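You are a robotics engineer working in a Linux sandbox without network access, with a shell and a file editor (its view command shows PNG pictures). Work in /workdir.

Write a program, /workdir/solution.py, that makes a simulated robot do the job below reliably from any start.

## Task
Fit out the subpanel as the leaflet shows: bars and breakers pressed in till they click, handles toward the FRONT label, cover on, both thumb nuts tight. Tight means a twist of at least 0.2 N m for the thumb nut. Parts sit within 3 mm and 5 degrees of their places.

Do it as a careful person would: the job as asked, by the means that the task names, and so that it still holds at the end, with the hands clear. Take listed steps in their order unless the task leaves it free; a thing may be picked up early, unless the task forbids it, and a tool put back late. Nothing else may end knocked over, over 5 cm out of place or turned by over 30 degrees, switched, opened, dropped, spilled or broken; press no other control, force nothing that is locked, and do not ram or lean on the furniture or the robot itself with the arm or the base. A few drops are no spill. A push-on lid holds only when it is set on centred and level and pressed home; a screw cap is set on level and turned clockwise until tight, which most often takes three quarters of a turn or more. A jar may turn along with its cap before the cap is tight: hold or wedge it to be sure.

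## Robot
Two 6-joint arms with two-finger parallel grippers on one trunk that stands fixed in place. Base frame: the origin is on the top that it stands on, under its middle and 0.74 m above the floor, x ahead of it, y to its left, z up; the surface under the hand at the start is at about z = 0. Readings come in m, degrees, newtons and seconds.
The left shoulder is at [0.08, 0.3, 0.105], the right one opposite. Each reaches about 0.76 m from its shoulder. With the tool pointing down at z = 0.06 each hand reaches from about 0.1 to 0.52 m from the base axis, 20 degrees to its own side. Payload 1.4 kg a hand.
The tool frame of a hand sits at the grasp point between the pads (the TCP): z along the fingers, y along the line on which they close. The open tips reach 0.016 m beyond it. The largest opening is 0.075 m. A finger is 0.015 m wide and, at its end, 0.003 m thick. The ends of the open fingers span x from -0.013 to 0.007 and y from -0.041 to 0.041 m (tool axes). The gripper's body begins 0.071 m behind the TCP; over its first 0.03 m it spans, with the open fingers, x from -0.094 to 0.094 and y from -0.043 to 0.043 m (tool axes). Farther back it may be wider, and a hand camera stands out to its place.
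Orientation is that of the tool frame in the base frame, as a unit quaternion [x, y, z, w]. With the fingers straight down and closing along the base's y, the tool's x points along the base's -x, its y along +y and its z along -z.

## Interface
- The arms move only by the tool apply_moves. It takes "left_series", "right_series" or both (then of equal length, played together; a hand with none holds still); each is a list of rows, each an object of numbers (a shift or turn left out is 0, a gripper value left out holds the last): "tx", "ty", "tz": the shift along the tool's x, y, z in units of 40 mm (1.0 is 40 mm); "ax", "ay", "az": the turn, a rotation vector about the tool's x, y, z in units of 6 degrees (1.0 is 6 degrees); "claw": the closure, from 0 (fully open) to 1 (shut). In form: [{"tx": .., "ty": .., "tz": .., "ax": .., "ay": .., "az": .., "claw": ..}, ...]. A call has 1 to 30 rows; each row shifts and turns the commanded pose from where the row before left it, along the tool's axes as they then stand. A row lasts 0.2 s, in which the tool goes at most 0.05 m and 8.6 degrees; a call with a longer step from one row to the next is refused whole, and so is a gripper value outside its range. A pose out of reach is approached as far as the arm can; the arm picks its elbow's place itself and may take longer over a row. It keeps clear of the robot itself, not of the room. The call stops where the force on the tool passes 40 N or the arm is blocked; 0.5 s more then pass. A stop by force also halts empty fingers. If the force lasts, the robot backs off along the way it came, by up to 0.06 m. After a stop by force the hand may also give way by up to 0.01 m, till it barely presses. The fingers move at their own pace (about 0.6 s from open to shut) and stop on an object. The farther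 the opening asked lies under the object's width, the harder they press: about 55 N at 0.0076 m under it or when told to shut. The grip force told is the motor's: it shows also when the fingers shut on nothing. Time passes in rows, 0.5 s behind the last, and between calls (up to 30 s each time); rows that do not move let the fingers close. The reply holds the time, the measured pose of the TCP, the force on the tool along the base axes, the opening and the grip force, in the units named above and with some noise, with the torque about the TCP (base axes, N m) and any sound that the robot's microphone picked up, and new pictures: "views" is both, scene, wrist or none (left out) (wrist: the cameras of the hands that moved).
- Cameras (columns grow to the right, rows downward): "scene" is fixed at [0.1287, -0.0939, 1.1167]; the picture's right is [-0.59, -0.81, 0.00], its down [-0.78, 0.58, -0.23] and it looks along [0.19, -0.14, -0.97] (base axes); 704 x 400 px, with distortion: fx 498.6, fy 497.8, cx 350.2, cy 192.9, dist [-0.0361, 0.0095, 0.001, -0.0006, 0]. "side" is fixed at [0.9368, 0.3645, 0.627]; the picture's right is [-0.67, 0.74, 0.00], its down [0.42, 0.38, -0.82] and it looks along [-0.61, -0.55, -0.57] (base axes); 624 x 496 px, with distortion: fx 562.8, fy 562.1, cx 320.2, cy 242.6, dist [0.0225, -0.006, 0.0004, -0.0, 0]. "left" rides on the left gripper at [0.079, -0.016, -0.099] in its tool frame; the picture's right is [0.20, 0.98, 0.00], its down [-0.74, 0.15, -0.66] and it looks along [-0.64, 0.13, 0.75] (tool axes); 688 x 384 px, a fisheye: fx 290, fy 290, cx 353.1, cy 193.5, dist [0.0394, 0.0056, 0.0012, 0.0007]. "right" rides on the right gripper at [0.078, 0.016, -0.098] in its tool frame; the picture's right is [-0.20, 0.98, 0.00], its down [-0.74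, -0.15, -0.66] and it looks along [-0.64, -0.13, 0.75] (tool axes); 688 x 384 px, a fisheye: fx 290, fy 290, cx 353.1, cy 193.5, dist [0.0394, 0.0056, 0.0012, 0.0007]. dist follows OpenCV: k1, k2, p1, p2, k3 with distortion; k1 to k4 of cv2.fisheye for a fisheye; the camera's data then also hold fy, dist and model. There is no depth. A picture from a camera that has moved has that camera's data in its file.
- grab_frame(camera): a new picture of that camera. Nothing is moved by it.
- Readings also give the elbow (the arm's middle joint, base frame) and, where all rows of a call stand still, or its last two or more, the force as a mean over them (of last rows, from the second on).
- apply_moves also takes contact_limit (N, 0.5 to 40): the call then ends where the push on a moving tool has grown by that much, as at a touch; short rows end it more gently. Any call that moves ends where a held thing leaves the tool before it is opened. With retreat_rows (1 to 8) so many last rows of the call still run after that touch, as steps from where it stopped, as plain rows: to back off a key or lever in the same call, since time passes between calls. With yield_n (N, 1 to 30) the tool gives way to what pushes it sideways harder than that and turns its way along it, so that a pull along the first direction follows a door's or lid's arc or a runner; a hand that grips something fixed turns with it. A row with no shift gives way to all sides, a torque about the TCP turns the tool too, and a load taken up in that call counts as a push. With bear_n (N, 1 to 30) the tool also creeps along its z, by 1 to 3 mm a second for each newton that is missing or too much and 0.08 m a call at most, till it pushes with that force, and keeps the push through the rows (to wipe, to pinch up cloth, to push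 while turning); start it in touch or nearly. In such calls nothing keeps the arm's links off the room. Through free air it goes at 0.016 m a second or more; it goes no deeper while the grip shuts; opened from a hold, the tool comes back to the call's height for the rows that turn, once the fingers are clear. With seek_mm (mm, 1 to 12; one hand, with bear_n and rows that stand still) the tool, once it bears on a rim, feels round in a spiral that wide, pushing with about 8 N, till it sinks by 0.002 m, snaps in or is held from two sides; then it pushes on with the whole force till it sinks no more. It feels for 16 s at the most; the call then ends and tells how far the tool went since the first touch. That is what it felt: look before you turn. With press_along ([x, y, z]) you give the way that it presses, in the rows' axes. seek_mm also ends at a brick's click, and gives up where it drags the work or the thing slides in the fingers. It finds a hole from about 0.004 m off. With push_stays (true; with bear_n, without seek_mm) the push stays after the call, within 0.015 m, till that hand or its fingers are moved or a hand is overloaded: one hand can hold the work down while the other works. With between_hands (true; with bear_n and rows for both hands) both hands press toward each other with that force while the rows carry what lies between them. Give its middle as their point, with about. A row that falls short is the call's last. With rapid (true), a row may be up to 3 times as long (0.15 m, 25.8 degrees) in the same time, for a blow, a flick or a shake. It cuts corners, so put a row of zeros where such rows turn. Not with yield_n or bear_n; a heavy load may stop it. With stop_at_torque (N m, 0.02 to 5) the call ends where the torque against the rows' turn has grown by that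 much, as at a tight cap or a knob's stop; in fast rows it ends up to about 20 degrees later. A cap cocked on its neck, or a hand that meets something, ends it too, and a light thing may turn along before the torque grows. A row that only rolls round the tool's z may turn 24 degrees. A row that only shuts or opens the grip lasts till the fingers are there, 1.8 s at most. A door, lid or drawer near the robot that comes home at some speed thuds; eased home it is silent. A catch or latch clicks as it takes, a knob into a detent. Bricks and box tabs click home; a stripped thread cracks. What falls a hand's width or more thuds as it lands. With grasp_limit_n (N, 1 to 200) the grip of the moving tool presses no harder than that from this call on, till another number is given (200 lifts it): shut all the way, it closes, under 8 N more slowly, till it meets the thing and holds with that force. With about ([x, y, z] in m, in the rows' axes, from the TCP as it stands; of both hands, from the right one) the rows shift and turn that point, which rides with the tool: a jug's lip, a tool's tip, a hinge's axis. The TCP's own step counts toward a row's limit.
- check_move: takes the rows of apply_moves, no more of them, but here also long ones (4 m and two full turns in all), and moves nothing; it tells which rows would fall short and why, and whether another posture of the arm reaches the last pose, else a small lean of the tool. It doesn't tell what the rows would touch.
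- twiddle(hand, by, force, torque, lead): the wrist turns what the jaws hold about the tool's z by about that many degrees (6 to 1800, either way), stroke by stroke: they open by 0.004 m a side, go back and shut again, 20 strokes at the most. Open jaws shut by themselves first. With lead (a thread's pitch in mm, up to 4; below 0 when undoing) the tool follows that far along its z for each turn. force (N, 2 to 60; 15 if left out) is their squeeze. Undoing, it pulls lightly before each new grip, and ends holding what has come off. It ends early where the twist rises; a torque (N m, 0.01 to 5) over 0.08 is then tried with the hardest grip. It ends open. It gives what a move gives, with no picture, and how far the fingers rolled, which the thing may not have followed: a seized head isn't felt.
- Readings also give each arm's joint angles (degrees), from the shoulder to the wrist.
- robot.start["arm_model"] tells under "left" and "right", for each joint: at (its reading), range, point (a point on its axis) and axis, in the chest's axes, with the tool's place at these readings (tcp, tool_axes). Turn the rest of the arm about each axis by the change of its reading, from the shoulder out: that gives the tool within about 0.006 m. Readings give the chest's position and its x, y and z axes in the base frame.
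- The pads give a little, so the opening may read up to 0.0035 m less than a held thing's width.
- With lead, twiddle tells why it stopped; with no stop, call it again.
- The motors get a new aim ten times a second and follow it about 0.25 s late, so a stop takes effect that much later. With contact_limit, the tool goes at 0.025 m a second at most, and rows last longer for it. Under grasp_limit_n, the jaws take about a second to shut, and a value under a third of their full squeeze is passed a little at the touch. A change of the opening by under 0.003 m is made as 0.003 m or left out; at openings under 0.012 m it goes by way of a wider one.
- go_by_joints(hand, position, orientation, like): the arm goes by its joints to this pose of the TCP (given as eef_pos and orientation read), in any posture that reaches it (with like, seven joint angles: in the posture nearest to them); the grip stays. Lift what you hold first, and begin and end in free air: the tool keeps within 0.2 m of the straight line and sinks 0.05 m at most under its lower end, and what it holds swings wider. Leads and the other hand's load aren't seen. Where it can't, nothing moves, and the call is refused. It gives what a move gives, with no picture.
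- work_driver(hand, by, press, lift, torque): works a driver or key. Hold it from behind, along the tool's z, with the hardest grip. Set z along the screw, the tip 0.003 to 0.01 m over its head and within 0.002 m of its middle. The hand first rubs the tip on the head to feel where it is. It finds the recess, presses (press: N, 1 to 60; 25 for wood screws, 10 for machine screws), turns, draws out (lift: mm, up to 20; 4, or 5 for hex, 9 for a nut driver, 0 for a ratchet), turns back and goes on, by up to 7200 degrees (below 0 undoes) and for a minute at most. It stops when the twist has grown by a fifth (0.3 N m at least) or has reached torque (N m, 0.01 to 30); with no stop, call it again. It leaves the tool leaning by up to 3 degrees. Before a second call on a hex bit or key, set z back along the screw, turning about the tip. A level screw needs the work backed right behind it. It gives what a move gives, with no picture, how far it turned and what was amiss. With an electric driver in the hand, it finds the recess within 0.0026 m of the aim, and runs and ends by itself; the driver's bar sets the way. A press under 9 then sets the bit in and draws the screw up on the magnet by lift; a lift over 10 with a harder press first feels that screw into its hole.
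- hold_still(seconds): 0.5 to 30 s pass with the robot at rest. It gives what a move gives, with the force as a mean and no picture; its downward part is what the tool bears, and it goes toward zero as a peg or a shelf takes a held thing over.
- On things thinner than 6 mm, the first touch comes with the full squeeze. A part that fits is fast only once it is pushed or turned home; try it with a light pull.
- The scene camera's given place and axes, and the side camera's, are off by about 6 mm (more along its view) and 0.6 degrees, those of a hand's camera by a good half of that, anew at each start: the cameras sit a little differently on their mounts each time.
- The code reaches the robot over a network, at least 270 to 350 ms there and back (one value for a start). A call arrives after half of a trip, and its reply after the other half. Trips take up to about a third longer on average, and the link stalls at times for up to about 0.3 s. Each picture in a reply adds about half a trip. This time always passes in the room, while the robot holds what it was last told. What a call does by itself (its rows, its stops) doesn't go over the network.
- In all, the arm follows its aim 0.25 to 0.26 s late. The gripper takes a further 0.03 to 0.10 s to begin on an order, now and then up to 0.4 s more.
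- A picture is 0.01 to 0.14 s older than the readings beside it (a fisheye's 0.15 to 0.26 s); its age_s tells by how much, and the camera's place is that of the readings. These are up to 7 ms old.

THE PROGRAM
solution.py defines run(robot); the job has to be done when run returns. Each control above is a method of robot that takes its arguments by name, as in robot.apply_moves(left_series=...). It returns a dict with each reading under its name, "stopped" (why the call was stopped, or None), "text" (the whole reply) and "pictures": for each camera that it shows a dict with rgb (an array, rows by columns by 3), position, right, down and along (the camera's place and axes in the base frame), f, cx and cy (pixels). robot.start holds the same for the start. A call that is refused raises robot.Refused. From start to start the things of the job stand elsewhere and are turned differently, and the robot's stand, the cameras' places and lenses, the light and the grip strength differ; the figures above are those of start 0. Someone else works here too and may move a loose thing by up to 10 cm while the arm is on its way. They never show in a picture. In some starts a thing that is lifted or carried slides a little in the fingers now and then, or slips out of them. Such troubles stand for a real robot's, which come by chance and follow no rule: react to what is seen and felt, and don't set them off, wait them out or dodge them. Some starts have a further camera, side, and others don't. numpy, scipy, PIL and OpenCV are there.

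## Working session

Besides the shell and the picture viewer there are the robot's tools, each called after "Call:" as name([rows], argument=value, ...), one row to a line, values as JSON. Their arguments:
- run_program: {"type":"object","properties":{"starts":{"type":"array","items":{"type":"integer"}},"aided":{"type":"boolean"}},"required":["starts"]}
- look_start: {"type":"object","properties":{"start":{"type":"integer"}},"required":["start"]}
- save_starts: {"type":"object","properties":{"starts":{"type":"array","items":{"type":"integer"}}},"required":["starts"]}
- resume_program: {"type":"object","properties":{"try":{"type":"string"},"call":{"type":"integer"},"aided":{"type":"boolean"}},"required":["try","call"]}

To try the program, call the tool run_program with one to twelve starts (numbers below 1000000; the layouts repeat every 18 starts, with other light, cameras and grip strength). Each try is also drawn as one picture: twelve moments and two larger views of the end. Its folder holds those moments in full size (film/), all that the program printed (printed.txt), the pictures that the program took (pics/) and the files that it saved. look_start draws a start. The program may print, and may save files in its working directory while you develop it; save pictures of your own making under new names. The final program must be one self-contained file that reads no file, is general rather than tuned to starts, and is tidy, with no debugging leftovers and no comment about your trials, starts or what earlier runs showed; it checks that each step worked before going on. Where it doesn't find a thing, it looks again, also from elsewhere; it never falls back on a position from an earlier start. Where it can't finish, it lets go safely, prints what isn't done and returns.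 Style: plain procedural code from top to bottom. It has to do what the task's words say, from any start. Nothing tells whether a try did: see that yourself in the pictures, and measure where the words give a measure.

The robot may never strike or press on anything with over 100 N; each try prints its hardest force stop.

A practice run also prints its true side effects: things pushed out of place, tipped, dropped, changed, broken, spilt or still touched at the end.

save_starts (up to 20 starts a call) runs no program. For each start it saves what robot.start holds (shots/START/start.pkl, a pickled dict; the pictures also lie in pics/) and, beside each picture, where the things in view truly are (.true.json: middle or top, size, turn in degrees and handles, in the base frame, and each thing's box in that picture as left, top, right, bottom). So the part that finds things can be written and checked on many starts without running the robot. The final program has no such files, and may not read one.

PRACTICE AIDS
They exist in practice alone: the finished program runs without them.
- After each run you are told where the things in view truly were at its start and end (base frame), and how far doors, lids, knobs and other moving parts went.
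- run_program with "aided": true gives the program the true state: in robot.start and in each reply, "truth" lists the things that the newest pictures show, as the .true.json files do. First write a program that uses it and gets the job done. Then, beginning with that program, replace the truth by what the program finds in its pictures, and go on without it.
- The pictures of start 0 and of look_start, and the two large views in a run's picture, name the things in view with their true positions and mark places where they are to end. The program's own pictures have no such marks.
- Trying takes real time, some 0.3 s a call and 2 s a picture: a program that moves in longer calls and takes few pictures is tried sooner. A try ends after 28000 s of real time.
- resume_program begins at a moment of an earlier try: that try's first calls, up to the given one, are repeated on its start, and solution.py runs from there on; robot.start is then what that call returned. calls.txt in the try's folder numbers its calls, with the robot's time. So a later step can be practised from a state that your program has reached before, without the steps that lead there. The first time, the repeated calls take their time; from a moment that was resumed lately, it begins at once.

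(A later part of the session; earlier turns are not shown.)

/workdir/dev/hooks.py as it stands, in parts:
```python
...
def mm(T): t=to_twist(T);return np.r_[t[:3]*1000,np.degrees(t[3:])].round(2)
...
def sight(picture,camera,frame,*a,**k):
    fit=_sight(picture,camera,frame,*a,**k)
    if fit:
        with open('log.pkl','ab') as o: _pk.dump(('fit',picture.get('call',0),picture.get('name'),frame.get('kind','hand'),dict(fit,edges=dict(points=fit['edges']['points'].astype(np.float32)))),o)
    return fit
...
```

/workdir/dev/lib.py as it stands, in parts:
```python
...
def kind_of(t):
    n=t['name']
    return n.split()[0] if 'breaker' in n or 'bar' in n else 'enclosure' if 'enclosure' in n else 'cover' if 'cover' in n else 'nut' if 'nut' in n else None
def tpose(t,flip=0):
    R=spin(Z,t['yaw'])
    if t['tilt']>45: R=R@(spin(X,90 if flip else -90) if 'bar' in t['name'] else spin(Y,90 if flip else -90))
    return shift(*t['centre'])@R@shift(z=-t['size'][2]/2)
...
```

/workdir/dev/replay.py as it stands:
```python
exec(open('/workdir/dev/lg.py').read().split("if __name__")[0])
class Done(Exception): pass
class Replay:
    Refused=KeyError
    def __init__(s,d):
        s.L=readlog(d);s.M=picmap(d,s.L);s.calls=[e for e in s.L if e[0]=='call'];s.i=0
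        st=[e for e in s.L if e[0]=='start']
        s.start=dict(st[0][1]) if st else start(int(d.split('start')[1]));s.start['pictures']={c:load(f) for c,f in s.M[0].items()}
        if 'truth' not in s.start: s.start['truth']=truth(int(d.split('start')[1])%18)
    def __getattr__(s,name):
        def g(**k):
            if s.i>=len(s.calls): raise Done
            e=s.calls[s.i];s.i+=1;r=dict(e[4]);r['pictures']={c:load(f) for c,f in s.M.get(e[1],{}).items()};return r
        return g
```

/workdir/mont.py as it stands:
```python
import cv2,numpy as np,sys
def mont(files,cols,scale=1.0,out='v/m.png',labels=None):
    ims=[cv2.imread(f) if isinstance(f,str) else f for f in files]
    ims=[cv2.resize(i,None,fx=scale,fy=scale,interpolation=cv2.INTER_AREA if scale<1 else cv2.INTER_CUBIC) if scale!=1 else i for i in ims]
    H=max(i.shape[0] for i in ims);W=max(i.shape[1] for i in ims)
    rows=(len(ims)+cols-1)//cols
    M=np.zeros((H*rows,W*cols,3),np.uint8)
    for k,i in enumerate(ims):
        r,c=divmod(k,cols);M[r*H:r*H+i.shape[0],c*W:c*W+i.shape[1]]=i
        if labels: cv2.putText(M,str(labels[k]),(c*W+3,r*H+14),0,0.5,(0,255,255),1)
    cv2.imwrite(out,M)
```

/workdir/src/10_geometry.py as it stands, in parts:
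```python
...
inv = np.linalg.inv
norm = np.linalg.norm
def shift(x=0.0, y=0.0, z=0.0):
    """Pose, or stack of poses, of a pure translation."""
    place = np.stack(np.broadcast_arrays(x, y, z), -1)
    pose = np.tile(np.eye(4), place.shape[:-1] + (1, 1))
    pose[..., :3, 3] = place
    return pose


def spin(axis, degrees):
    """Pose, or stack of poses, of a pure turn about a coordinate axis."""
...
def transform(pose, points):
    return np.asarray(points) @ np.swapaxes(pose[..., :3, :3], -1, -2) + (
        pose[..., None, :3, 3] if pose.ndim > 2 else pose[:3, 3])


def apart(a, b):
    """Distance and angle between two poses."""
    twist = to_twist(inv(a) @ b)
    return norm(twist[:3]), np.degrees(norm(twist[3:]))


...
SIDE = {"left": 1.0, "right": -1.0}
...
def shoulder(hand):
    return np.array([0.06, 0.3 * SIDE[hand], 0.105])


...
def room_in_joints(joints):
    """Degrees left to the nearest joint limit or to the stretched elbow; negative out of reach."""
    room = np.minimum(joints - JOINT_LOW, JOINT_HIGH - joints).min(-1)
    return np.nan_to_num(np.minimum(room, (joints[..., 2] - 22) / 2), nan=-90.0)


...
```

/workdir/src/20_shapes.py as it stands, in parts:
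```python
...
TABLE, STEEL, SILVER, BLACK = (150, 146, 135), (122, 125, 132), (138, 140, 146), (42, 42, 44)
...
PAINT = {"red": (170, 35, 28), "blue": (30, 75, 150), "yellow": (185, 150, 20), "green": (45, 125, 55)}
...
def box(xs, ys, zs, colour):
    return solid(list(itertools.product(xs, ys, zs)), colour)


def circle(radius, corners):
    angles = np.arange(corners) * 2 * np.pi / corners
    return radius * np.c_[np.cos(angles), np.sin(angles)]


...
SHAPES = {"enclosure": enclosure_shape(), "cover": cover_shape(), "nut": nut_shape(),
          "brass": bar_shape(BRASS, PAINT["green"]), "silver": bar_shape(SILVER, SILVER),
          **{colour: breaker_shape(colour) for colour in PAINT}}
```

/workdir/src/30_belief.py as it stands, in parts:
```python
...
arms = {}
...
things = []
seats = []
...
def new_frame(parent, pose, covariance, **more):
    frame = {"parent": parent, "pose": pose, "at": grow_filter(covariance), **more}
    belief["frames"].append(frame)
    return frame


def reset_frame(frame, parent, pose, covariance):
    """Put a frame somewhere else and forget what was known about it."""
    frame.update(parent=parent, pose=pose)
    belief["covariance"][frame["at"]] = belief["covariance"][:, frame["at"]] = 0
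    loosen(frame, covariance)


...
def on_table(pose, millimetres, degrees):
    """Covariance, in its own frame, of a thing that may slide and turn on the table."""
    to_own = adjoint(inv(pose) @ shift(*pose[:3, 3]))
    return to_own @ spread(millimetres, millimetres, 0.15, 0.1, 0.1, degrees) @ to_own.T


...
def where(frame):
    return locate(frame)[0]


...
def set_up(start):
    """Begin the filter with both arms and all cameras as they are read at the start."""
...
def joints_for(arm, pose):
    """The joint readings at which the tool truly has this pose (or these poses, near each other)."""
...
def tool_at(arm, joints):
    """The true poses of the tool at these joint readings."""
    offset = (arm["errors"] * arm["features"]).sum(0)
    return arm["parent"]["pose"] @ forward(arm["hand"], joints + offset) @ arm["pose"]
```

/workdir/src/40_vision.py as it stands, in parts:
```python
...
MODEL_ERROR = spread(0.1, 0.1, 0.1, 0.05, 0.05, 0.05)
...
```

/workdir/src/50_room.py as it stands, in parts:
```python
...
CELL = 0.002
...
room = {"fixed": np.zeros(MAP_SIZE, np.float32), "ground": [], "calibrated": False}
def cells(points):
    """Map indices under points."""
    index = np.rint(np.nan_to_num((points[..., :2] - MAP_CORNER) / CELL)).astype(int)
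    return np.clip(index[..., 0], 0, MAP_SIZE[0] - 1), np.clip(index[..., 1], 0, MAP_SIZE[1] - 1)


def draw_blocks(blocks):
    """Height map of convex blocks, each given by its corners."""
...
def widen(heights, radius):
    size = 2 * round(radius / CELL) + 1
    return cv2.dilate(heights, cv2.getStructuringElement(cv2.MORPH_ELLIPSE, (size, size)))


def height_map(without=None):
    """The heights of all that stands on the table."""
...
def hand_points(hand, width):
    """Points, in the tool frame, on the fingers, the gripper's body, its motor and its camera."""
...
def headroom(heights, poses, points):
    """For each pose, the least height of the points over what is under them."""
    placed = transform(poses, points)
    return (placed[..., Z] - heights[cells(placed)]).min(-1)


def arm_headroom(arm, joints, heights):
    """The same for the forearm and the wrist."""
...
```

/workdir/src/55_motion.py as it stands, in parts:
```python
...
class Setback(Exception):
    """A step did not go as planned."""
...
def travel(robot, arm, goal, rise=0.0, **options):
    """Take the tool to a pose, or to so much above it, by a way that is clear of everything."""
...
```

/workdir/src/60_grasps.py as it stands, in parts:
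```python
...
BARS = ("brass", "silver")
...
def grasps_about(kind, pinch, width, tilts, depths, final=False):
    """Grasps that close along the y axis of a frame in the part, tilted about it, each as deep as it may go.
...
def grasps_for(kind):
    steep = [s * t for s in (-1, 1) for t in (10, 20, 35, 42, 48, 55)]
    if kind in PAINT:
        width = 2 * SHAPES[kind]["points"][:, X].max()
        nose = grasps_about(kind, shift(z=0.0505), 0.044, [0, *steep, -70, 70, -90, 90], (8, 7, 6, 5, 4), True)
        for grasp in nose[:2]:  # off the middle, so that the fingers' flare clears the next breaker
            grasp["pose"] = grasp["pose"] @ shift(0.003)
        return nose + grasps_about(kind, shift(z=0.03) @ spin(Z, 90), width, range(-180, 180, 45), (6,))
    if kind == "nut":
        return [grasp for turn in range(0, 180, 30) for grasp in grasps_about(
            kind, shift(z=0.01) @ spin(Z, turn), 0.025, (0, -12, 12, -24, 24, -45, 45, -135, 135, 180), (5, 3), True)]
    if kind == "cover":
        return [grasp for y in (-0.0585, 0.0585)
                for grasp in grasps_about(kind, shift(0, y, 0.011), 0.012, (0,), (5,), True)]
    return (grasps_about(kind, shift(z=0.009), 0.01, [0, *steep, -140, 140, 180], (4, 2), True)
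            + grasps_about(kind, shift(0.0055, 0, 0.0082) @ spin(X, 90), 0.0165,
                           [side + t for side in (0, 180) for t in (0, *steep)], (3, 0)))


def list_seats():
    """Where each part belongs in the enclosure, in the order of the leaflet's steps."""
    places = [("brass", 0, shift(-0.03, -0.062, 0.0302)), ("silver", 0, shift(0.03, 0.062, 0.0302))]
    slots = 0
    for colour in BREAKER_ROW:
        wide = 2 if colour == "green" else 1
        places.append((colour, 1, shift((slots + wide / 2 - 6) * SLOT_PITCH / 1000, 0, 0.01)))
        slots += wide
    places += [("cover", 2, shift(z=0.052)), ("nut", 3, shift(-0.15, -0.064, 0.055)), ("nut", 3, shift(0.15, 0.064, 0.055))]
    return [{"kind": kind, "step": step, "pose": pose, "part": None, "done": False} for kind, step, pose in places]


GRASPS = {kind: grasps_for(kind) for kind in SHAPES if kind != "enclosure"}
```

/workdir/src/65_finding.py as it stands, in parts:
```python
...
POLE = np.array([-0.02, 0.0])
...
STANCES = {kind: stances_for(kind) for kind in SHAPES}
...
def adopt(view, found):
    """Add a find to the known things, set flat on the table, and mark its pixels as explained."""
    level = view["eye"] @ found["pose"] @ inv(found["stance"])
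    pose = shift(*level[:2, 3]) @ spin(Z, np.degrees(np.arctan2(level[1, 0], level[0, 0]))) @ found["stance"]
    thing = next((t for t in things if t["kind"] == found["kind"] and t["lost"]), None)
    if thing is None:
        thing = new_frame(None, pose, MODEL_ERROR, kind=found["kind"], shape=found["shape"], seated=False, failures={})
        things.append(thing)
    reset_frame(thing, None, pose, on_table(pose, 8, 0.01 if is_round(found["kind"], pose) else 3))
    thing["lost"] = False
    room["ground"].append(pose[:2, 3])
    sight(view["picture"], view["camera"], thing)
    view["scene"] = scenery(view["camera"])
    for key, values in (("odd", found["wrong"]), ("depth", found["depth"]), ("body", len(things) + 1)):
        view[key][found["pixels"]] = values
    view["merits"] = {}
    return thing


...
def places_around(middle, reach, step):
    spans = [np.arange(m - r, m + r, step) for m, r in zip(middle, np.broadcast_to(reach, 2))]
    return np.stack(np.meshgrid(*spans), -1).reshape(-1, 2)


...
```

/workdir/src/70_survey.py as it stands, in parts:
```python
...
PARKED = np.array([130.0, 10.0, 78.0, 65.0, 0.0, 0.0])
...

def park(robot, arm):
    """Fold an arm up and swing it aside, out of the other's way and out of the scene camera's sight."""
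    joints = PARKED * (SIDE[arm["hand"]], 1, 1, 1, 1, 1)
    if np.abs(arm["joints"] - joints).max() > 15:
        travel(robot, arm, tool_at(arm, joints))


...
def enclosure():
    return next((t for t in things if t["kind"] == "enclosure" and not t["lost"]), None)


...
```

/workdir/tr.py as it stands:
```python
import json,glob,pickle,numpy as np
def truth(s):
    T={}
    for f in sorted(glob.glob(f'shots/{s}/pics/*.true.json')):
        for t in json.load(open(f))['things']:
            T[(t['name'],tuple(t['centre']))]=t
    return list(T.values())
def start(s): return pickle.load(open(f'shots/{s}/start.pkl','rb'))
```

View /workdir/start0/pics/000_scene.png

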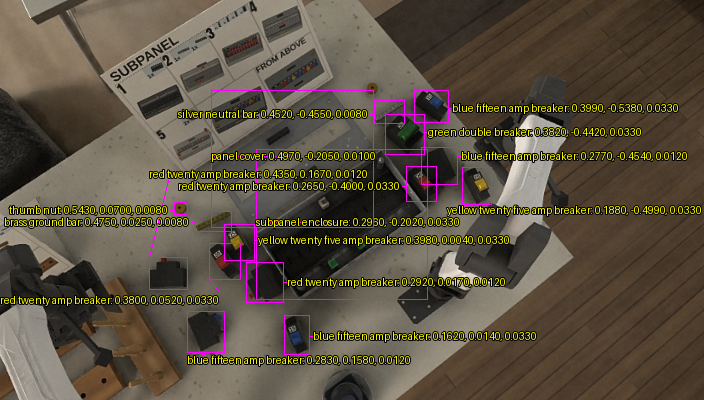

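```bash
cd /workdir; cat dev/lg.py | head -60; cat dev/lib.py | head -40; cat exp/sv2.py; cat build.py; ls runs | tail -12; df -h . | tail -1
```

```text
exec(open('/workdir/dev/lib.py').read())
def rundir(n,s=None): return sorted(glob.glob(f'/workdir/runs/{int(n):03d}_start{"*" if s is None else s}'))[0]
def readlog(d):
    L=[]
    with open(d+'/log.pkl','rb') as f:
        while True:
            try: L.append(pickle.load(f))
            except Exception: return L
def picfile(d,call,cam):
    F=glob.glob(f'{d}/pics/{call:03d}_{cam}.png');return F[0] if F else None
def picmap(d,L):
    F=sorted(glob.glob(d+'/pics/*.png'),key=lambda f:int(os.path.basename(f).split('_')[0]));M={0:{}};Q={}
    for f in F:
        n,cam=os.path.basename(f)[:-4].split('_')[:2]
        if int(n)==0: M[0][cam]=f
        else: Q.setdefault(cam,[]).append(f)
    for e in L:
        if e[0]=='call':
            for cam in e[4].get('cams',[k[:-7] for k in e[3] if k.endswith('_series')] if e[3].get('views')=='wrist' else []): M.setdefault(e[1],{})[cam]=Q[cam].pop(0)
    return M
def view(d,calls,cols=2,z=1.1,box=None,out='v/m1.png',plain=False):
    L=readlog(d);ims=[];lab=[]
    for c in calls:
        for cam,f in picmap(d,L).get(c,{}).items():
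            fits=[e[4] for e in L if e[0]=='fit' and e[1]==c and e[2]==cam]
            ims.append(draw(load(f),[] if plain else fits,z,box));lab.append(f'{c} {cam} '+' '.join(f"{e[3][:2]}{e[4]['support']:.2f}" for e in L if e[0]=='fit' and e[1]==c and e[2]==cam))
    mont(ims,cols,1,out,lab)
if __name__=='__main__' and sys.argv[0].endswith('lg.py'):
    a=sys.argv[1].split(':');kw=eval('dict('+' '.join(sys.argv[3:])+')');view(rundir(*a),[int(x) for x in sys.argv[2].split(',')],**kw)
import sys,glob,json,pickle,time,os
sys.path.insert(0,'/workdir')
for _f in sorted(glob.glob('/workdir/src/*.py')): exec(compile(open(_f).read(),_f,'exec'))
np.set_printoptions(precision=3,suppress=True,linewidth=170)
from mont import mont
from tr import truth,start
def load(f):
    p=json.load(open(f[:-4]+'.json'));p['rgb']=cv2.imread(f)[...,::-1].copy();p['file']=f;return p
def mm(T): t=to_twist(T);return np.r_[t[:3]*1000,np.degrees(t[3:])].round(2)
def kind_of(t):
    n=t['name']
    return n.split()[0] if 'breaker' in n or 'bar' in n else 'enclosure' if 'enclosure' in n else 'cover' if 'cover' in n else 'nut' if 'nut' in n else None
def tpose(t,flip=0):
    R=spin(Z,t['yaw'])
    if t['tilt']>45: R=R@(spin(X,90 if flip else -90) if 'bar' in t['name'] else spin(Y,90 if flip else -90))
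    return shift(*t['centre'])@R@shift(z=-t['size'][2]/2)
def draw(pic,fits,z=2,box=None,gam=.6):
    im=cv2.resize((255*(pic['rgb'][...,::-1]/255.)**gam).astype(np.uint8),None,fx=z,fy=z,interpolation=cv2.INTER_CUBIC)
    for f in fits:
        if not f: continue
        P=project(pic,transform(f['pose'],f['edges']['points']))
        for q,a in zip((P+.5)*z-.5,f['agreed']): cv2.circle(im,(int(q[0]*16),int(q[1]*16)),9 if z<3 else 14,((0,255,255) if f.get('good',1) else (255,255,0)) if a>.4 else (255,0,255),-1,cv2.LINE_AA,4)
    return im if box is None else im[int(box[1]*z):int(box[3]*z),int(box[0]*z):int(box[2]*z)]
exec(open('dev/replay.py').read())
_conv=is_convincing;_try=try_guess
def judge(view,f,T):
    c=transform(view['eye']@f['pose'],f['shape']['middle']);t=min(T,key=lambda t:norm(np.array(t['centre'][:2])-c[:2]));d=norm(np.array(t['centre'][:2])-c[:2])
    si=[i for i,s_ in enumerate(STANCES[f['kind']]) if s_ is f['stance']][0];L=view['eye']@f['pose']@inv(f['stance']);dy=(np.degrees(np.arctan2(L[1,0],L[0,0]))-t['yaw']+180)%360-180
    ok=kind_of(t)==f['kind'] and d<.03 and (si>0)==(t['tilt']>45) and (si==0 and (abs(dy)<10 or f['kind'] not in (*PAINT,'enclosure')) or si in(1,2) and (si==1 or f['kind'] in PAINT)) or f['kind']=='nut' and si==0 and d>.04 and c[1]<T[0]['centre'][1] and f['support']>.7
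    return ok,f"{f['kind']}{si} {c[:2]} sc {f['score']:.2f} ex {f['gain']/(f['telling']+1):.2f} wr {f['wrong'].mean():.2f} su {f['support']:.2f} sh {f['share']:.2f} n {f['count']:.0f} | {kind_of(t)} {t['tilt']} d {d*1000:.0f} dy {dy:.0f}"
def try_guess(view,g):
    f=_try(view,g)
    if f: f['view']=view;TR.append(f)
    return f
def is_convincing(f):
    a=_conv(f);ok,txt=judge(f['view'],f,T)
    if a and not ok:
        print('  BAD',CALL,txt);BAD.append((f['view']['picture'],f,txt))
        for r in TR[-6:]:
            o,t_=judge(r['view'],r,T)
            if o and r['kind']!='nut': print('      right rival',t_)
    elif ok and not a and VERB: print('  rej',CALL,txt)
    elif ok and VERB>1: print('  ok ',CALL,txt)
    elif not ok and VERB and f['support']>.52: print('  near-false',CALL,txt)
    if ok and a: SUP.append((f['kind'],f['support']))
    return a
VERB=int(os.environ.get('V',0));BAD=[];SUP=[]
for d in sys.argv[1:]:
    d=rundir(*d.split(':'));R=Replay(d);T=[t for t in R.start['truth'] if kind_of(t)];TR=[];t0=time.time();print(d[-12:])
    set_up(R.start);seats[:]=list_seats()
    for h in SIDE: sight(R.start['pictures'][h],cameras[h],arms[h])
    n={'left':0,'right':0}
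    for e in R.calls:
        r=e[4];CALL=e[1]
        if 't' in r and 'left_eef_pos' in r: take_readings(r)
        for cam,f in R.M.get(e[1],{}).items():
            pic=load(f)
            if cam=='scene':
                v=compare(pic,cameras[cam]);find(v,['enclosure'],places_around((.35,0),(.3,.65),.01));find(v,['cover'],places_around((.35,0),(.3,.65),.005));continue
            n[cam]+=1;sight(pic,cameras[cam],arms[cam]);S=[]
            for t in sorted(things,key=lambda t:-t['shape']['radius']/norm(relative(t,cameras[cam])[0][:3,3]))[:6]:
                f_=sight(pic,cameras[cam],t)
                if f_: S.append(f"{t['kind'][:2]}{f_['support']:.2f}")
            if VERB>1: print(CALL,cam,S)
            if n[cam]>2:
                tool=where(arms[cam]);aim=tool[:3,3]-tool[:3,2]*(tool[2,3]-.02)/tool[2,2]
                find(compare(pic,cameras[cam]),missing_kinds(),places_around(aim[:2],.15,.004))
    print('  missing',missing_kinds(),round(time.time()-t0))
print({k:np.round(np.quantile([s for a,s in SUP if a==k],(0,.5)),2).tolist() for k in {a for a,_ in SUP}})
if BAD:
    ims=[]
    for pic,f,txt in BAD[:10]:
        c=np.clip(project(pic,transform(f['pose'],f['shape']['middle'])),70,(600,310)).astype(int);ims.append(draw(pic,[f],2.5,(c[0]-70,c[1]-70,c[0]+70,c[1]+70)))
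    mont(ims,5,1,'v/m1.png',[b[2][:8] for b in BAD])
import sys,glob
parts=[open(f).read() for f in sorted(glob.glob('/workdir/src/*.py'))]
text=''.join(parts).rstrip()+'\n'
for f in sys.argv[1:]: text+='\n\n'+open('/workdir/dev/'+f+'.py').read()
open('/workdir/solution.py','w').write(text);compile(text,'solution.py','exec');print(len(text.splitlines()),'lines')
010_start0
011_start0
012_start0
013_start0
014_start0
015_start0
016_start1
016_start12
017_start1
017_start3
017_start4
017_start5
/dev/vda        252G  2.6G   79G   4% /
```

```bash
cd /workdir; cat > src/75_planning.py <<'EOF'
# ---------------------------------------------------------------- planning
# A part goes to its seat at once where one grasp suits both ends. Else it is first set down, turned,
# tipped up or nearer, as often as it takes.

BAR_CORNER = np.array([0.04, 0.0049, 0.0])


def leading_corner(seat):
    """Signs in x and y of the corner with which a bar goes first into its pockets; it faces the breakers."""
    return np.array([1.0, -np.sign(seat["pose"][Y, 3]), 0.0])


def tipped(seat, pitch, roll, inset=(0, 0, 0), yaw=0.0):
    """A bar's pose in the enclosure, tipped up about its leading corner, which lies so far inside and above its place."""
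    signs = leading_corner(seat)
    corner = BAR_CORNER * signs
    return (seat["pose"] @ shift(*corner + np.multiply(inset, (0, 0, 1) - signs)) @ spin(Z, yaw * signs[Y])
            @ spin(Y, pitch) @ spin(X, -roll * signs[Y]) @ shift(*-corner))


def way_in(seat):
    """Poses in the enclosure through which a part has to pass."""
    if seat["kind"] in BARS:
        return [seat["pose"], tipped(seat, 6, 15, (0, 0, 0.02))]
    if seat["kind"] == "nut":
        return [seat["pose"] @ shift(z=0.025), seat["pose"] @ spin(Z, -120)]
    return [seat["pose"], seat["pose"] @ shift(z=0.06 if seat["kind"] in PAINT else 0.03)]


def seat_goals(part):
    """The open seats for a part, each with every turn in which it may sit there."""
    turns = {"nut": range(0, 360, 30), "brass": (0, 180), "silver": (0, 180)}.get(part["kind"], (0,))
    if part["kind"] == "cover":
        turns = (180 * ((inv(where(enclosure())) @ where(part))[X, X] < 0),)
    return [{"seat": seat, "turn": spin(Z, turn)} for seat in seats if seat["kind"] == part["kind"] and not seat["part"]
            for turn in turns]


def resting_places(part):
    """Poses in which a part could be set down: on free spots among places where things have been seen to stand."""
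    ground = np.array(room["ground"] + [shoulder(hand)[:2] for hand in SIDE])
    table = widen(draw_blocks([np.c_[ground, np.ones(len(ground))]]), 0.03) > 0
    clearance = cv2.distanceTransform((table & (height_map(part) == 0)).astype(np.uint8), cv2.DIST_L2, 5) * CELL
    spots = places_around((0.33, 0), (0.2, 0.7), 0.01)
    reach = np.min([norm(spots - shoulder(hand)[:2], axis=1) for hand in SIDE], 0)
    merits = np.minimum(clearance[cells(spots)], 0.09) - norm(spots - where(part)[:2, 3], axis=1) / 20
    merits[(clearance[cells(spots)] < part["shape"]["radius"] + 0.008) | (reach < 0.15) | (reach > 0.45)] = -1
    chosen = []
    while len(chosen) < 30 and merits.max() > -1:
        chosen.append(spots[merits.argmax()])
        merits[norm(spots - chosen[-1], axis=1) < 0.045] = -1
    return np.array([shift(*spot) @ spin(Z, yaw) @ stance for spot in chosen for yaw in range(0, 360, 20)
                     for stance in STANCES[part["kind"]]]).reshape(-1, 4, 4)


def obstacles(part):
    """Height maps with ever wider margins, each with the cost of cutting into it."""
    heights = height_map(part)
    return [(widen(heights, margin), price) for margin, price in ((0.003, np.inf), (0.007, 0.8), (0.014, 0.3))]


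def tool_costs(arm, poses, width, maps):
    """What it costs to have the hand at these poses: more where it is cramped, infinite where it can't be."""
    costs = np.where(np.abs(poses[:, Z, Y]) < 0.35, np.arccos(np.clip(-poses[:, Z, Z], -1, 1)) / 3, np.inf)
    points = hand_points(arm["hand"], width)
    costs[poses[:, Z, 3] + (poses[:, Z, :3] @ points.T).min(1) < 0.001] = np.inf
    open_ones = np.flatnonzero(np.isfinite(costs))
    if len(open_ones):
        joints = joints_for(arm, poses[open_ones])
        spare = room_in_joints(joints)
        costs[open_ones] += np.where(spare > 1.5, 0.008 * np.maximum(12 - spare, 0) ** 2, np.inf)
        open_ones, joints = open_ones[spare > 1.5], joints[spare > 1.5]
        for heights, price in maps:
            gaps = np.minimum(headroom(heights, poses[open_ones], points), arm_headroom(arm, joints, heights))
            costs[open_ones[gaps < 0.001]] += price
    return costs


def seat_costs(arm, grasp, goals):
    """What it costs to put a part into each of these seats with a grasp."""
    if not grasp["final"] or not goals:
        return np.full(len(goals), np.inf)
    poses = where(enclosure()) @ np.array([[pose @ goal["turn"] for pose in way_in(goal["seat"])] for goal in goals])
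    costs = tool_costs(arm, poses.reshape(-1, 4, 4) @ grasp["pose"], grasp["width"] + 0.008, [(room["fixed"], np.inf)])
    reach = norm(poses[:, 0, :2, 3] - shoulder(arm["hand"])[:2], axis=1)
    setbacks = [1.5 * goal["seat"]["failures"].count(arm["hand"]) for goal in goals]
    return costs.reshape(len(goals), -1).max(1) + 2 * np.abs(reach - 0.25) + setbacks


def plan_for(part, at_once):
    """The cheapest way to begin with a part: its arm, its grasp, and what is left to do from each resting place."""
    maps, goals, pose = obstacles(part), seat_goals(part), where(part)
    ways = [(arm, number, grasp) for arm in arms.values() for number, grasp in enumerate(GRASPS[part["kind"]])
            if grasp["final"] or not at_once]
    places = np.zeros((0, 4, 4)) if at_once else resting_places(part)
    costs = np.array([tool_costs(arm, np.r_[[pose], places] @ grasp["pose"], grasp["opening"], maps)
                      for arm, _, grasp in ways])
    picking, resting = costs[:, 0], costs[:, 1:]
    seating = np.array([seat_costs(arm, grasp, goals).min(initial=np.inf) for arm, _, grasp in ways])
    onward = seating
    for _ in range(4):
        left_to_do = 1.2 + (resting + onward[:, None]).min(0)
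        onward = np.minimum(seating, (resting + left_to_do).min(1, initial=np.inf))
    totals = picking + onward + [1.5 * part["failures"].count((arm["hand"], number)) + 0.3 * is_parked(arm)
                                 for arm, number, _ in ways]
    arm, number, grasp = ways[totals.argmin()]
    return {"cost": totals.min(), "part": part, "arm": arm, "number": number, "grasp": grasp, "places": places,
            "left to do": left_to_do}


def choose_plan(parts):
    """The plan to follow next for one of these parts; None if no hand can get at any of them."""
    plans = [plan_for(part, at_once=True) for part in parts]
    if min(plan["cost"] for plan in plans) > 1.5:
        plans = [plan_for(part, at_once=False) for part in parts]
    best = min(plans, key=lambda plan: plan["cost"])
    return best if np.isfinite(best["cost"]) else None


def choose_goal(plan):
    """Where to take the part as it lies in the fingers: a seat with its turn, or else a pose on the table."""
    arm, part = plan["arm"], plan["part"]
    grasp = {**plan["grasp"], "pose": inv(part["pose"])}
    grasp["final"] &= apart(grasp["pose"], plan["grasp"]["pose"])[1] < 15
    goals = seat_goals(part)
    costs = np.r_[seat_costs(arm, grasp, goals),
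                  tool_costs(arm, plan["places"] @ grasp["pose"], grasp["opening"], obstacles(part)) + plan["left to do"]]
    if not np.isfinite(costs.min(initial=np.inf)):
        raise Setback("the part lies badly in the fingers")
    best = costs.argmin()
    return goals[best] if best < len(goals) else {"seat": None, "pose": plan["places"][best - len(goals)]}


EOF
python - <<'EOF'
import re
p='/workdir/src/60_grasps.py';s=open(p).read()
s=s.replace('''"part": None, "done": False} for kind, step, pose in places]''','''"part": None, "done": False, "failures": []}
            for kind, step, pose in places]''');open(p,'w').write(s)
p='/workdir/src/65_finding.py';s=open(p).read()
s=s.replace('failures={})','failures=[])');open(p,'w').write(s)
p='/workdir/src/70_survey.py';s=open(p).read()
s=s.replace('''def park(robot, arm):
    """Fold an arm up and swing it aside, out of the other's way and out of the scene camera's sight."""
    joints = PARKED * (SIDE[arm["hand"]], 1, 1, 1, 1, 1)
    if np.abs(arm["joints"] - joints).max() > 15:
        travel(robot, arm, tool_at(arm, joints))
''','''def parked_joints(arm):
    return PARKED * (SIDE[arm["hand"]], 1, 1, 1, 1, 1)


def is_parked(arm):
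    return np.abs(arm["joints"] - parked_joints(arm)).max() < 15


def park(robot, arm):
    """Fold an arm up and swing it aside, out of the other's way and out of the scene camera's sight."""
    if not is_parked(arm):
        travel(robot, arm, tool_at(arm, parked_joints(arm)))
''')
s=s.rstrip()+'\n\n\n';open(p,'w').write(s)
EOF
cat > exp/pl1.py <<'EOF'
exec(open('/workdir/dev/lib.py').read())
import os
def setup(s):
    S=start(s);set_up(S);seats[:]=list_seats();room['ground']=[]
    for t in truth(s):
        k=kind_of(t)
        if not k: continue
        if t['tilt']>45:
            st=STANCES[k][1+(s+len(things))%2 if k in PAINT else 1];T=shift(*t['centre'][:2])@spin(Z,t['yaw'])@st
        else: T=tpose(t)
        things.append(new_frame(None,T,on_table(T,3,2),kind=k,shape=SHAPES[k],lost=False,seated=False,failures=[]));room['ground'].append(T[:2,3])
    pic=S['pictures']['scene'];
    for h,a in arms.items(): a['joints']=parked_joints(a)
    feet=[np.c_[circle(0.06, 12) + POLE, np.full(12, 0.6)]]
    for hand in SIDE: feet+=[np.c_[circle(0.05, 12) + shoulder(hand)[:2], np.full(12, 0.36)],box((0, 90), 300 * SIDE[hand] + np.array([-105, 105]), (0, 12), BLACK)["points"]]
    for t in truth(s):
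        if not kind_of(t): feet.append(transform(shift(*t['centre'])@spin(Z,t['yaw']),np.array(list(itertools.product(*[(-x/2,x/2) for x in t['size']])))))
    room['fixed']=draw_blocks(feet)
def stance_of(p): return int(np.argmax([st[2,:3]@where(p)[2,:3] for st in STANCES[p['kind']]]))
if __name__=='__main__':
  for s in map(int,sys.argv[1:]):
    setup(s);t0=time.time();out=[];E=enclosure();C=[t for t in things if t['kind']=='cover'][0]
    for n in range(60):
        step=min([q['step'] for q in seats if not q['done']],default=None);kinds={q['kind'] for q in seats if q['step']==step}
        parts=[t for t in things if t['kind'] in kinds and not t['seated']]
        if not parts: break
        plan=choose_plan(parts)
        if not plan: out.append('STUCK '+str([(p['kind'],stance_of(p),where(p)[:2,3]) for p in parts]));break
        p,a,g=plan['part'],plan['arm'],plan['grasp'];st=stance_of(p);tool=where(p)@g['pose'];a['joints']=joints_for(a,tool)
        for o in arms.values():
            if o is not a: o['joints']=parked_joints(o)
        a['holds']=p;reset_frame(p,a,inv(g['pose']),MODEL_ERROR);goal=choose_goal(plan);a['holds']=None
        if goal['seat']: reset_frame(p,E,goal['seat']['pose']@goal['turn'],MODEL_ERROR);p['seated']=True;goal['seat'].update(part=p,done=True)
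        else: reset_frame(p,None,goal['pose'],MODEL_ERROR)
        out.append(f"{p['kind'][:2]}{st}{a['hand'][0].upper()}{'' if goal['seat'] else '>%d'%stance_of(p)}:{plan['cost']:.1f}")
    print(s,len(out),round(time.time()-t0),'cover yaw',round(np.degrees(np.arctan2(*(inv(where(E))@where(C))[[1,0],0]))),' '.join(out),flush=True)
EOF
export OMP_NUM_THREADS=1; (timeout 550 python exp/pl1.py 0 3 4 > /tmp/a.txt 2>&1 &  timeout 550 python exp/pl1.py 2 5 7 > /tmp/b.txt 2>&1; wait); cat /tmp/a.txt /tmp/b.txt
```

```text
0 25 27 cover yaw 0 si0R:1.6 br0L>0:1.7 br0R:0.5 bl0R:0.0 bl0R:0.0 re0R:0.0 ye0R:0.0 ye0R:0.8 re0R>0:1.4 re0R:0.0 gr0R>0:1.5 gr0R:0.3 bl1L>0:2.0 bl0R:0.3 re2L>0:2.1 re0R:0.4 bl2R>2:3.3 bl2R>0:1.8 bl0R:0.0 re2L>2:3.3 re2L>0:1.8 re0R:0.4 co0R:0.0 nu0R>0:1.8 nu0R:0.1
3 20 12 cover yaw 7 br0L>0:1.7 br0R:0.5 si1R>4:3.7 si4R>0:2.0 si0R:0.3 re0R:0.0 bl0R:0.1 bl0R:0.1 re0L:0.6 re0L:0.4 bl0L:0.7 ye0L>0:1.2 ye0R:0.3 gr0R>0:1.3 gr0L:0.4 re0L>0:1.3 re0R:0.4 bl0L>0:1.7 bl0R:0.5 STUCK [('yellow', 2, array([ 0.284, -0.371]))]
4 17 4 cover yaw 0 si0R:0.9 br1R>4:3.8 br4L>0:2.4 br0R:0.6 bl0R:0.0 re0R:0.1 re0R:0.1 ye0R:0.1 re0R:0.1 bl0R:0.1 bl0R:0.2 ye0R:0.2 re0R:0.2 bl0R:0.5 gr0R:0.8 co0R:0.1 nu0R:0.3
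2 20 7 cover yaw 0 si0R:0.6 br0L:1.1 re0L:0.2 re0L:0.3 ye0R:0.3 re0R:0.0 bl0R:0.1 bl0R:0.1 bl0L:0.8 ye0L:0.9 gr0R>0:2.0 gr0L:0.4 bl0L>0:3.4 bl0L>0:1.9 bl0R:0.5 re2L>2:3.7 re2L>0:1.8 re0R:0.4 co0R:0.2 nu0L:0.4
5 20 11 cover yaw 0 br0R>0:1.9 br0R:0.3 si0R>0:1.8 si0R:0.2 re0R:0.0 bl0R:0.0 re0R:0.0 re0R:0.0 bl0R:0.0 ye0R:0.1 ye0R:0.1 bl0R:0.1 re0R>0:1.3 re0R:0.1 bl0R>0:1.4 bl0R:0.1 gr2R>0:1.8 gr0R:0.0 co0R:0.1 nu0R:0.0
7 25 19 cover yaw 0 si0R:0.4 br1R>4:3.6 br4L>0:2.2 br0R:0.5 re0R:0.0 ye0R:0.0 re0R:0.1 bl0R:0.1 gr0R:0.2 bl0R:0.2 bl0R>0:1.5 bl0R:0.1 re0R>0:1.5 re0R:0.1 re0L>0:1.6 re0R:0.4 ye2R>2:3.1 ye2R>0:1.9 ye0R:0.1 bl2R>2:3.1 bl2R>0:1.9 bl0R:0.1 co0R:0.0 nu0R>0:1.7 nu0R:0.0
```

```bash
cd /workdir; python - <<'EOF'
p='/workdir/src/60_grasps.py';s=open(p).read()
s=s.replace('''        return nose + grasps_about(kind, shift(z=0.03) @ spin(Z, 90), width, range(-180, 180, 45), (6,))
''','''        flanks = grasps_about(kind, shift(z=0.03) @ spin(Z, 90), width, range(-180, 180, 45), (6,))
        return nose + flanks + [grasp for s in (-1, 1) for grasp in grasps_about(
            kind, shift(s * (width / 2 - 0.0118), 0.014, 0.028) @ spin(X, 90) @ spin(Y, s * 90), 0.056, (0, -25, 25), (5,))]
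''');open(p,'w').write(s)
EOF
export OMP_NUM_THREADS=1; (timeout 550 python exp/pl1.py 0 3 6 8 10 12 14 16 > /tmp/a.txt 2>&1 &  timeout 550 python exp/pl1.py 1 9 11 13 15 17 > /tmp/b.txt 2>&1; wait); cat /tmp/a.txt /tmp/b.txt | sed 's/[a-z]*0[RL]:0\.[0-9] //g'
```

```text
0 25 31 cover yaw 0 si0R:1.6 br0L>0:1.7 re0R>0:1.4 gr0R>0:1.5 bl1L>0:2.0 re2L>0:2.1 bl2R>2:3.0 bl2R>0:1.8 re2L>2:3.3 re2L>0:1.8 nu0R>0:1.8 nu0R:0.1
3 24 16 cover yaw 0 br0L>0:1.7 si1R>4:3.7 si4R>0:2.0 ye0L>0:1.2 gr0R>0:1.3 re0L>0:1.3 bl0L>0:1.7 ye2R>2:3.3 ye2R>0:2.1 nu0L:0.6
6 19 7 cover yaw 0 si0R:1.5 br0R>0:1.7 re0R>0:1.5 bl0R>0:1.6 re0L>0:1.7 nu0R:0.1
8 21 13 cover yaw 0 si0R:1.0 br0L>0:2.0 re0R>0:1.4 bl2L>0:2.0 bl1R>1:3.1 bl1R>0:1.8 nu0R>0:1.5 nu0R:0.0
10 19 11 cover yaw 0 re0R>0:1.5 bl1R>0:1.8 ye1L>0:2.1 nu0R>0:1.5 nu0R:0.0
12 18 5 cover yaw 0 si1R>4:3.6 si4L>0:2.2 bl0R>0:1.6 nu0R:0.2
14 24 20 cover yaw 0 br0L>0:5.1 br0L>0:1.5 ye0L>0:1.3 gr0R>0:1.4 bl0L>0:1.5 bl1R>1:3.4 bl1R>0:2.2 ye1R>1:3.7 ye1R>0:2.5 nu0L:0.3
16 19 11 cover yaw 0 bl0R>0:1.4 re0R>0:1.5 bl1R>0:2.0 nu0R>0:1.5 nu0R:0.0
1 17 13 cover yaw 0 si0R>0:1.5 bl0R>0:1.2 ye2L>0:2.1 ye2R>0:2.2 STUCK [('red', 2, array([ 0.197, -0.577]))]
9 20 10 cover yaw 0 re0L>0:1.8 gr0R>0:1.6 bl2L>2:3.1 bl2R>0:2.2 ye2R>0:2.6 nu0L:0.4
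11 22 21 cover yaw 0 gr0R>0:1.2 bl0R>0:1.4 re0R>0:1.5 bl0L>0:1.7 bl2R>0:1.9 bl1R>1:3.2 bl1R>0:2.0 nu0R:0.3
13 20 11 cover yaw 0 br0L:1.5 bl0R>0:1.6 gr0R>0:1.5 re0L>0:1.7 bl0R>0:1.8 ye0R>0:1.9 nu0L:0.3
15 2 1 cover yaw 0 STUCK [('brass', 0, array([ 0.364, -0.056]))]
17 21 10 cover yaw 0 br0R>0:1.6 re0R>0:1.3 bl0R>0:1.4 re0R>0:1.6 gr2R>2:3.1 gr2R>0:1.9 nu0L:0.5
```

```bash
cd /workdir; cat > exp/pl2.py <<'EOF'
__name__='x';exec(open('/workdir/exp/pl1.py').read())
def why(s,kind,xy):
    setup(s);p=min((t for t in things if t['kind']==kind),key=lambda t:norm(where(t)[:2,3]-xy));maps=obstacles(p)
    print(s,kind,mm(where(p)))
    for h,a in arms.items():
        for i,g in enumerate(GRASPS[kind]):
            T=where(p)@g['pose'];pts=hand_points(h,g['opening'])
            if abs(T[2,1])>.35 or transform(T,pts)[:,2].min()<.001: continue
            j=joints_for(a,T)
            if room_in_joints(j)>-15: print(h,i,g['width'],'room',room_in_joints(j).round(1),j.round(),[(headroom(m,T[None],pts)*1000).round(1) for m,_ in maps],arm_headroom(a,j,maps[0][0]).round(3))
    return p
why(1,'red',(.197,-.577));p=why(15,'brass',(.364,-.056))
H=height_map();im=cv2.applyColorMap((np.clip(H/.1,0,1)*255).astype(np.uint8)[::-1,::-1][60:400,200:750],cv2.COLORMAP_JET);cv2.imwrite('v/m1.png',cv2.resize(im,None,fx=1.5,fy=1.5))
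EOF
OMP_NUM_THREADS=1 python exp/pl2.py
```

```text
1 red [ 197.29 -577.4    11.8   -76.58  -64.26  -76.58]
right 20 0.044 room 26.1 [-38. -12. 149.  16. -42.  52.] [array([-40.5]), array([-40.5]), array([-49.2])] 0.106
right 22 0.044 room 29.8 [-41. -11. 145.  21. -36.  50.] [array([-39.5]), array([-39.5]), array([-49.2])] 0.116
right 23 0.044 room 8.8 [ -24.   -4.  154.   17.  -41. -109.] [array([-45.3]), array([-46.5]), array([-50.6])] 0.047
right 24 0.044 room 34.3 [-46.  -9. 141.  26. -29.  48.] [array([-38.4]), array([-44.2]), array([-49.1])] 0.125
right 25 0.044 room 6.0 [ -28.   -7.  151.   23.  -34. -112.] [array([-43.2]), array([-45.5]), array([-47.6])] 0.075
right 27 0.044 room -1.2 [ -38.   -8.  144.   35.  -18. -119.] [array([-44.]), array([-44.]), array([-48.])] 0.106
right 29 0.044 room -11.7 [ -50.   -1.  131.   50.   -1. -130.] [array([-42.6]), array([-48.5]), array([-48.5])] 0.13
right 52 0.056 room 34.0 [-52.  17. 110.  54.  -1. -42.] [array([-45.5]), array([-45.5]), array([-45.5])] 0.143
right 53 0.056 room -7.2 [-65.   5. 124.  51.  -1. 125.] [array([-45.5]), array([-45.5]), array([-45.5])] 0.144
right 54 0.056 room 47.7 [-63.   2. 127.  35.  19. -51.] [array([-42.4]), array([-47.8]), array([-47.8])] 0.146
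right 55 0.056 room 5.2 [-79.  -1. 139.  32.  23. 113.] [array([-43.9]), array([-47.3]), array([-47.3])] 0.109
right 56 0.056 room 12.7 [-45.  36.  90.  75. -15. -32.] [array([-42.3]), array([-47.3]), array([-47.3])] 0.052
15 brass [364.  -56.    0.5   0.    0.  -81. ]
left 0 0.01 room 1.8 [-52.  64.  29.  86.  -1.  29.] [array([5.2]), array([5.2]), array([5.2])] 0.145
left 2 0.01 room 18.5 [-50.  48.  59.  64.  -6.  30.] [array([4.1]), array([4.1]), array([4.1])] 0.149
left 4 0.01 room 27.4 [-48.  38.  77.  48. -11.  31.] [array([5.1]), array([5.1]), array([5.1])] 0.15
left 6 0.01 room 37.8 [-44.  28.  98.  25. -21.  31.] [array([-1.5]), array([-10.9]), array([-10.9])] 0.136
left 8 0.01 room 42.0 [-43.  24. 106.  14. -25.  30.] [array([-15.6]), array([-25.]), array([-25.])] 0.071
left 10 0.01 room 45.3 [-41.  22. 113.   4. -29.  29.] [array([-27.7]), array([-28.]), array([-37.4])] 0.061
right 0 0.01 room 4.4 [ 33.  25.  98.  57.   1. 114.] [array([5.2]), array([5.2]), array([5.2])] 0.142
right 1 0.01 room 25.7 [ 44.  34.  83.  62.   0. -55.] [array([5.2]), array([5.2]), array([5.2])] 0.143
right 2 0.01 room -0.2 [ 37.  29.  91.  65.  -8. 118.] [array([4.1]), array([4.1]), array([4.1])] 0.147
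right 3 0.01 room 17.6 [ 47.  41.  75.  70.  -7. -52.] [array([-2.1]), array([-2.1]), array([-2.1])] 0.133
right 4 0.01 room -5.5 [ 41.  34.  82.  74. -16. 124.] [array([5.1]), array([5.1]), array([5.1])] 0.149
right 5 0.01 room 7.9 [ 50.  49.  65.  80. -15. -47.] [array([-14.3]), array([-19.3]), array([-22.])] 0.064
right 6 0.01 room -14.7 [ 46.  45.  68.  90. -27. 133.] [array([-1.2]), array([-1.5]), array([-1.5])] 0.138
right 7 0.01 room -9.1 [ 53.  63.  45.  97. -24. -40.] [array([-41.6]), array([-44.6]), array([-49.9])] 0.089
right 14 0.01 room 8.5 [ 28.  23. 103.  50.  10. 110.] [array([4.3]), array([4.3]), array([4.3])] 0.127
right 15 0.01 room 33.1 [ 40.  29.  91.  55.   9. -58.] [array([4.1]), array([4.1]), array([4.1])] 0.147
right 16 0.01 room 12.2 [ 24.  22. 108.  44.  20. 106.] [array([5.5]), array([5.5]), array([5.5])] 0.117
right 17 0.01 room 37.7 [ 36.  25.  97.  49.  18. -62.] [array([5.1]), array([5.1]), array([5.1])] 0.148
right 18 0.01 room 17.0 [ 18.  24. 114.  36.  35. 101.] [array([4.5]), array([4.5]), array([4.5])] 0.085
right 19 0.01 room 42.1 [ 29.  21. 106.  39.  33. -66.] [array([3.9]), array([3.9]), array([3.9])] 0.132
right 20 0.01 room 18.9 [ 16.  26. 116.  32.  42.  99.] [array([-2.2]), array([-2.2]), array([-2.2])] 0.067
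right 21 0.01 room 43.8 [ 26.  20. 110.  35.  40. -67.] [array([3.4]), array([3.4]), array([3.4])] 0.126
right 23 0.01 room 41.4 [ 24.  20. 112.  32.  47. -69.] [array([1.2]), array([1.2]), array([1.2])] 0.116
```

View /workdir/v/m1.png

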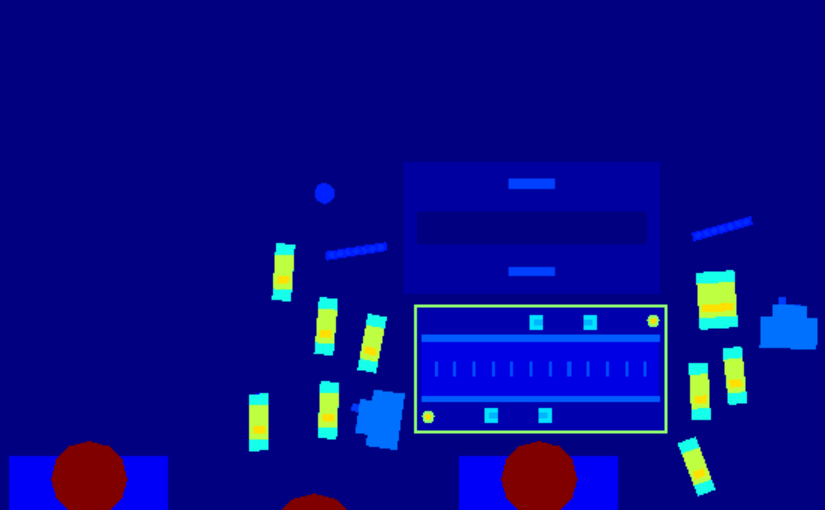

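```bash
cd /workdir; cat > exp/pl2.py <<'EOF'
__name__='x';exec(open('/workdir/exp/pl1.py').read())
print([(t['name'],t['centre'],t['size'],t['yaw']) for t in truth(1) if t['centre'][1]<-.45])
for s in (15,1,11,16,6):
  setup(s);E=where(enclosure());print(s,mm(E))
  for q in (seats[0],seats[14],seats[7]):
   for h,a in arms.items():
    for g in [g for g in GRASPS[q['kind']] if g['final']][:2]:
        T=E@np.array(way_in(q))@g['pose'];j=joints_for(a,T)
        if room_in_joints(j).min()>-12 and s==15: print(q['kind'],h,room_in_joints(j).round(1),j.round(),headroom(room['fixed'],T,hand_points(h,.018)),arm_headroom(a,j,room['fixed']))
print([round(truth(s)[0]['centre'][0],3) for s in range(18)],[round(truth(s)[0]['centre'][1],3) for s in range(18)],[round(truth(s)[0]['yaw']) for s in range(18)],truth(0)[0]['name'])
EOF
OMP_NUM_THREADS=1 python exp/pl2.py; python crop.py 2>&1 | tail -2; cat crop.py | head
```

```text
[('silver neutral bar', [0.416, -0.645, 0.008], [0.08, 0.01, 0.015], -81.0), ('green double breaker', [0.324, -0.575, 0.033], [0.05, 0.074, 0.066], -80.0), ('red twenty amp breaker', [0.203, -0.545, 0.012], [0.024, 0.074, 0.066], -100.0), ('blue fifteen amp breaker', [0.088, -0.611, 0.033], [0.024, 0.074, 0.066], 91.0), ('yellow twenty five amp breaker', [0.195, -0.654, 0.012], [0.024, 0.074, 0.066], -120.0), ('blue fifteen amp breaker', [0.342, -0.655, 0.033], [0.024, 0.074, 0.066], -60.0)]
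15 [ 207. -302.    0.    0.    0.  -90.]
brass right [12.3  5.6] [[-10. -44. 149.  76.   0.  80.]
 [-14. -24. 138.  82.   2.  75.]] [-0.238  0.057] [1.    0.184]
brass right [17.3  7.1] [[ 39. -36. 146.  71.   1. -51.]
 [ 21. -24. 136.  81.  11. -71.]] [-0.238  0.056] [1.    0.193]
nut right [16.5 19.9] [[ 66. -13. 122.  72.   1. -24.]
 [ 45. -20. 133.  68.   1.  75.]] [0.085 0.06 ] [0.221 0.196]
blue right [20.   6.2] [[-20. -24. 137.  68.  -0.  70.]
 [-20. -25. 123.  82.  -0.  70.]] [0.052 0.112] [0.188 0.248]
blue right [19.1  5.4] [[ 10. -26. 138.  69.  -0. -80.]
 [ 10. -26. 124.  83.  -0. -80.]] [0.052 0.112] [0.188 0.248]
1 [ 245. -340.    0.    0.    0.  -90.]
11 [ 236. -282.    0.    0.    0.  -89.]
16 [ 300. -282.    0.    0.    0.  -89.]
6 [ 238. -197.    0.   -0.   -0.  -91.]
[0.296, 0.245, 0.247, 0.259, 0.25, 0.28, 0.238, 0.264, 0.299, 0.21, 0.295, 0.236, 0.258, 0.253, 0.294, 0.207, 0.3, 0.247] [-0.202, -0.34, -0.033, -0.042, -0.283, -0.284, -0.197, -0.193, -0.292, -0.038, -0.29, -0.282, -0.34, -0.051, -0.029, -0.302, -0.282, -0.183] [-91, -90, -92, -96, -88, -94, -91, -94, -93, -93, -90, -89, -83, -87, -90, -90, -89, -89] subpanel enclosure
import cv2,numpy as np
from mont import mont
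def crop(f,box,z=4,gam=0.55):
    im=cv2.imread(f) if isinstance(f,str) else f
    im=(255*(im/255.)**gam).astype(np.uint8)
    return cv2.resize(im[box[1]:box[3],box[0]:box[2]],None,fx=z,fy=z,interpolation=cv2.INTER_CUBIC)
```

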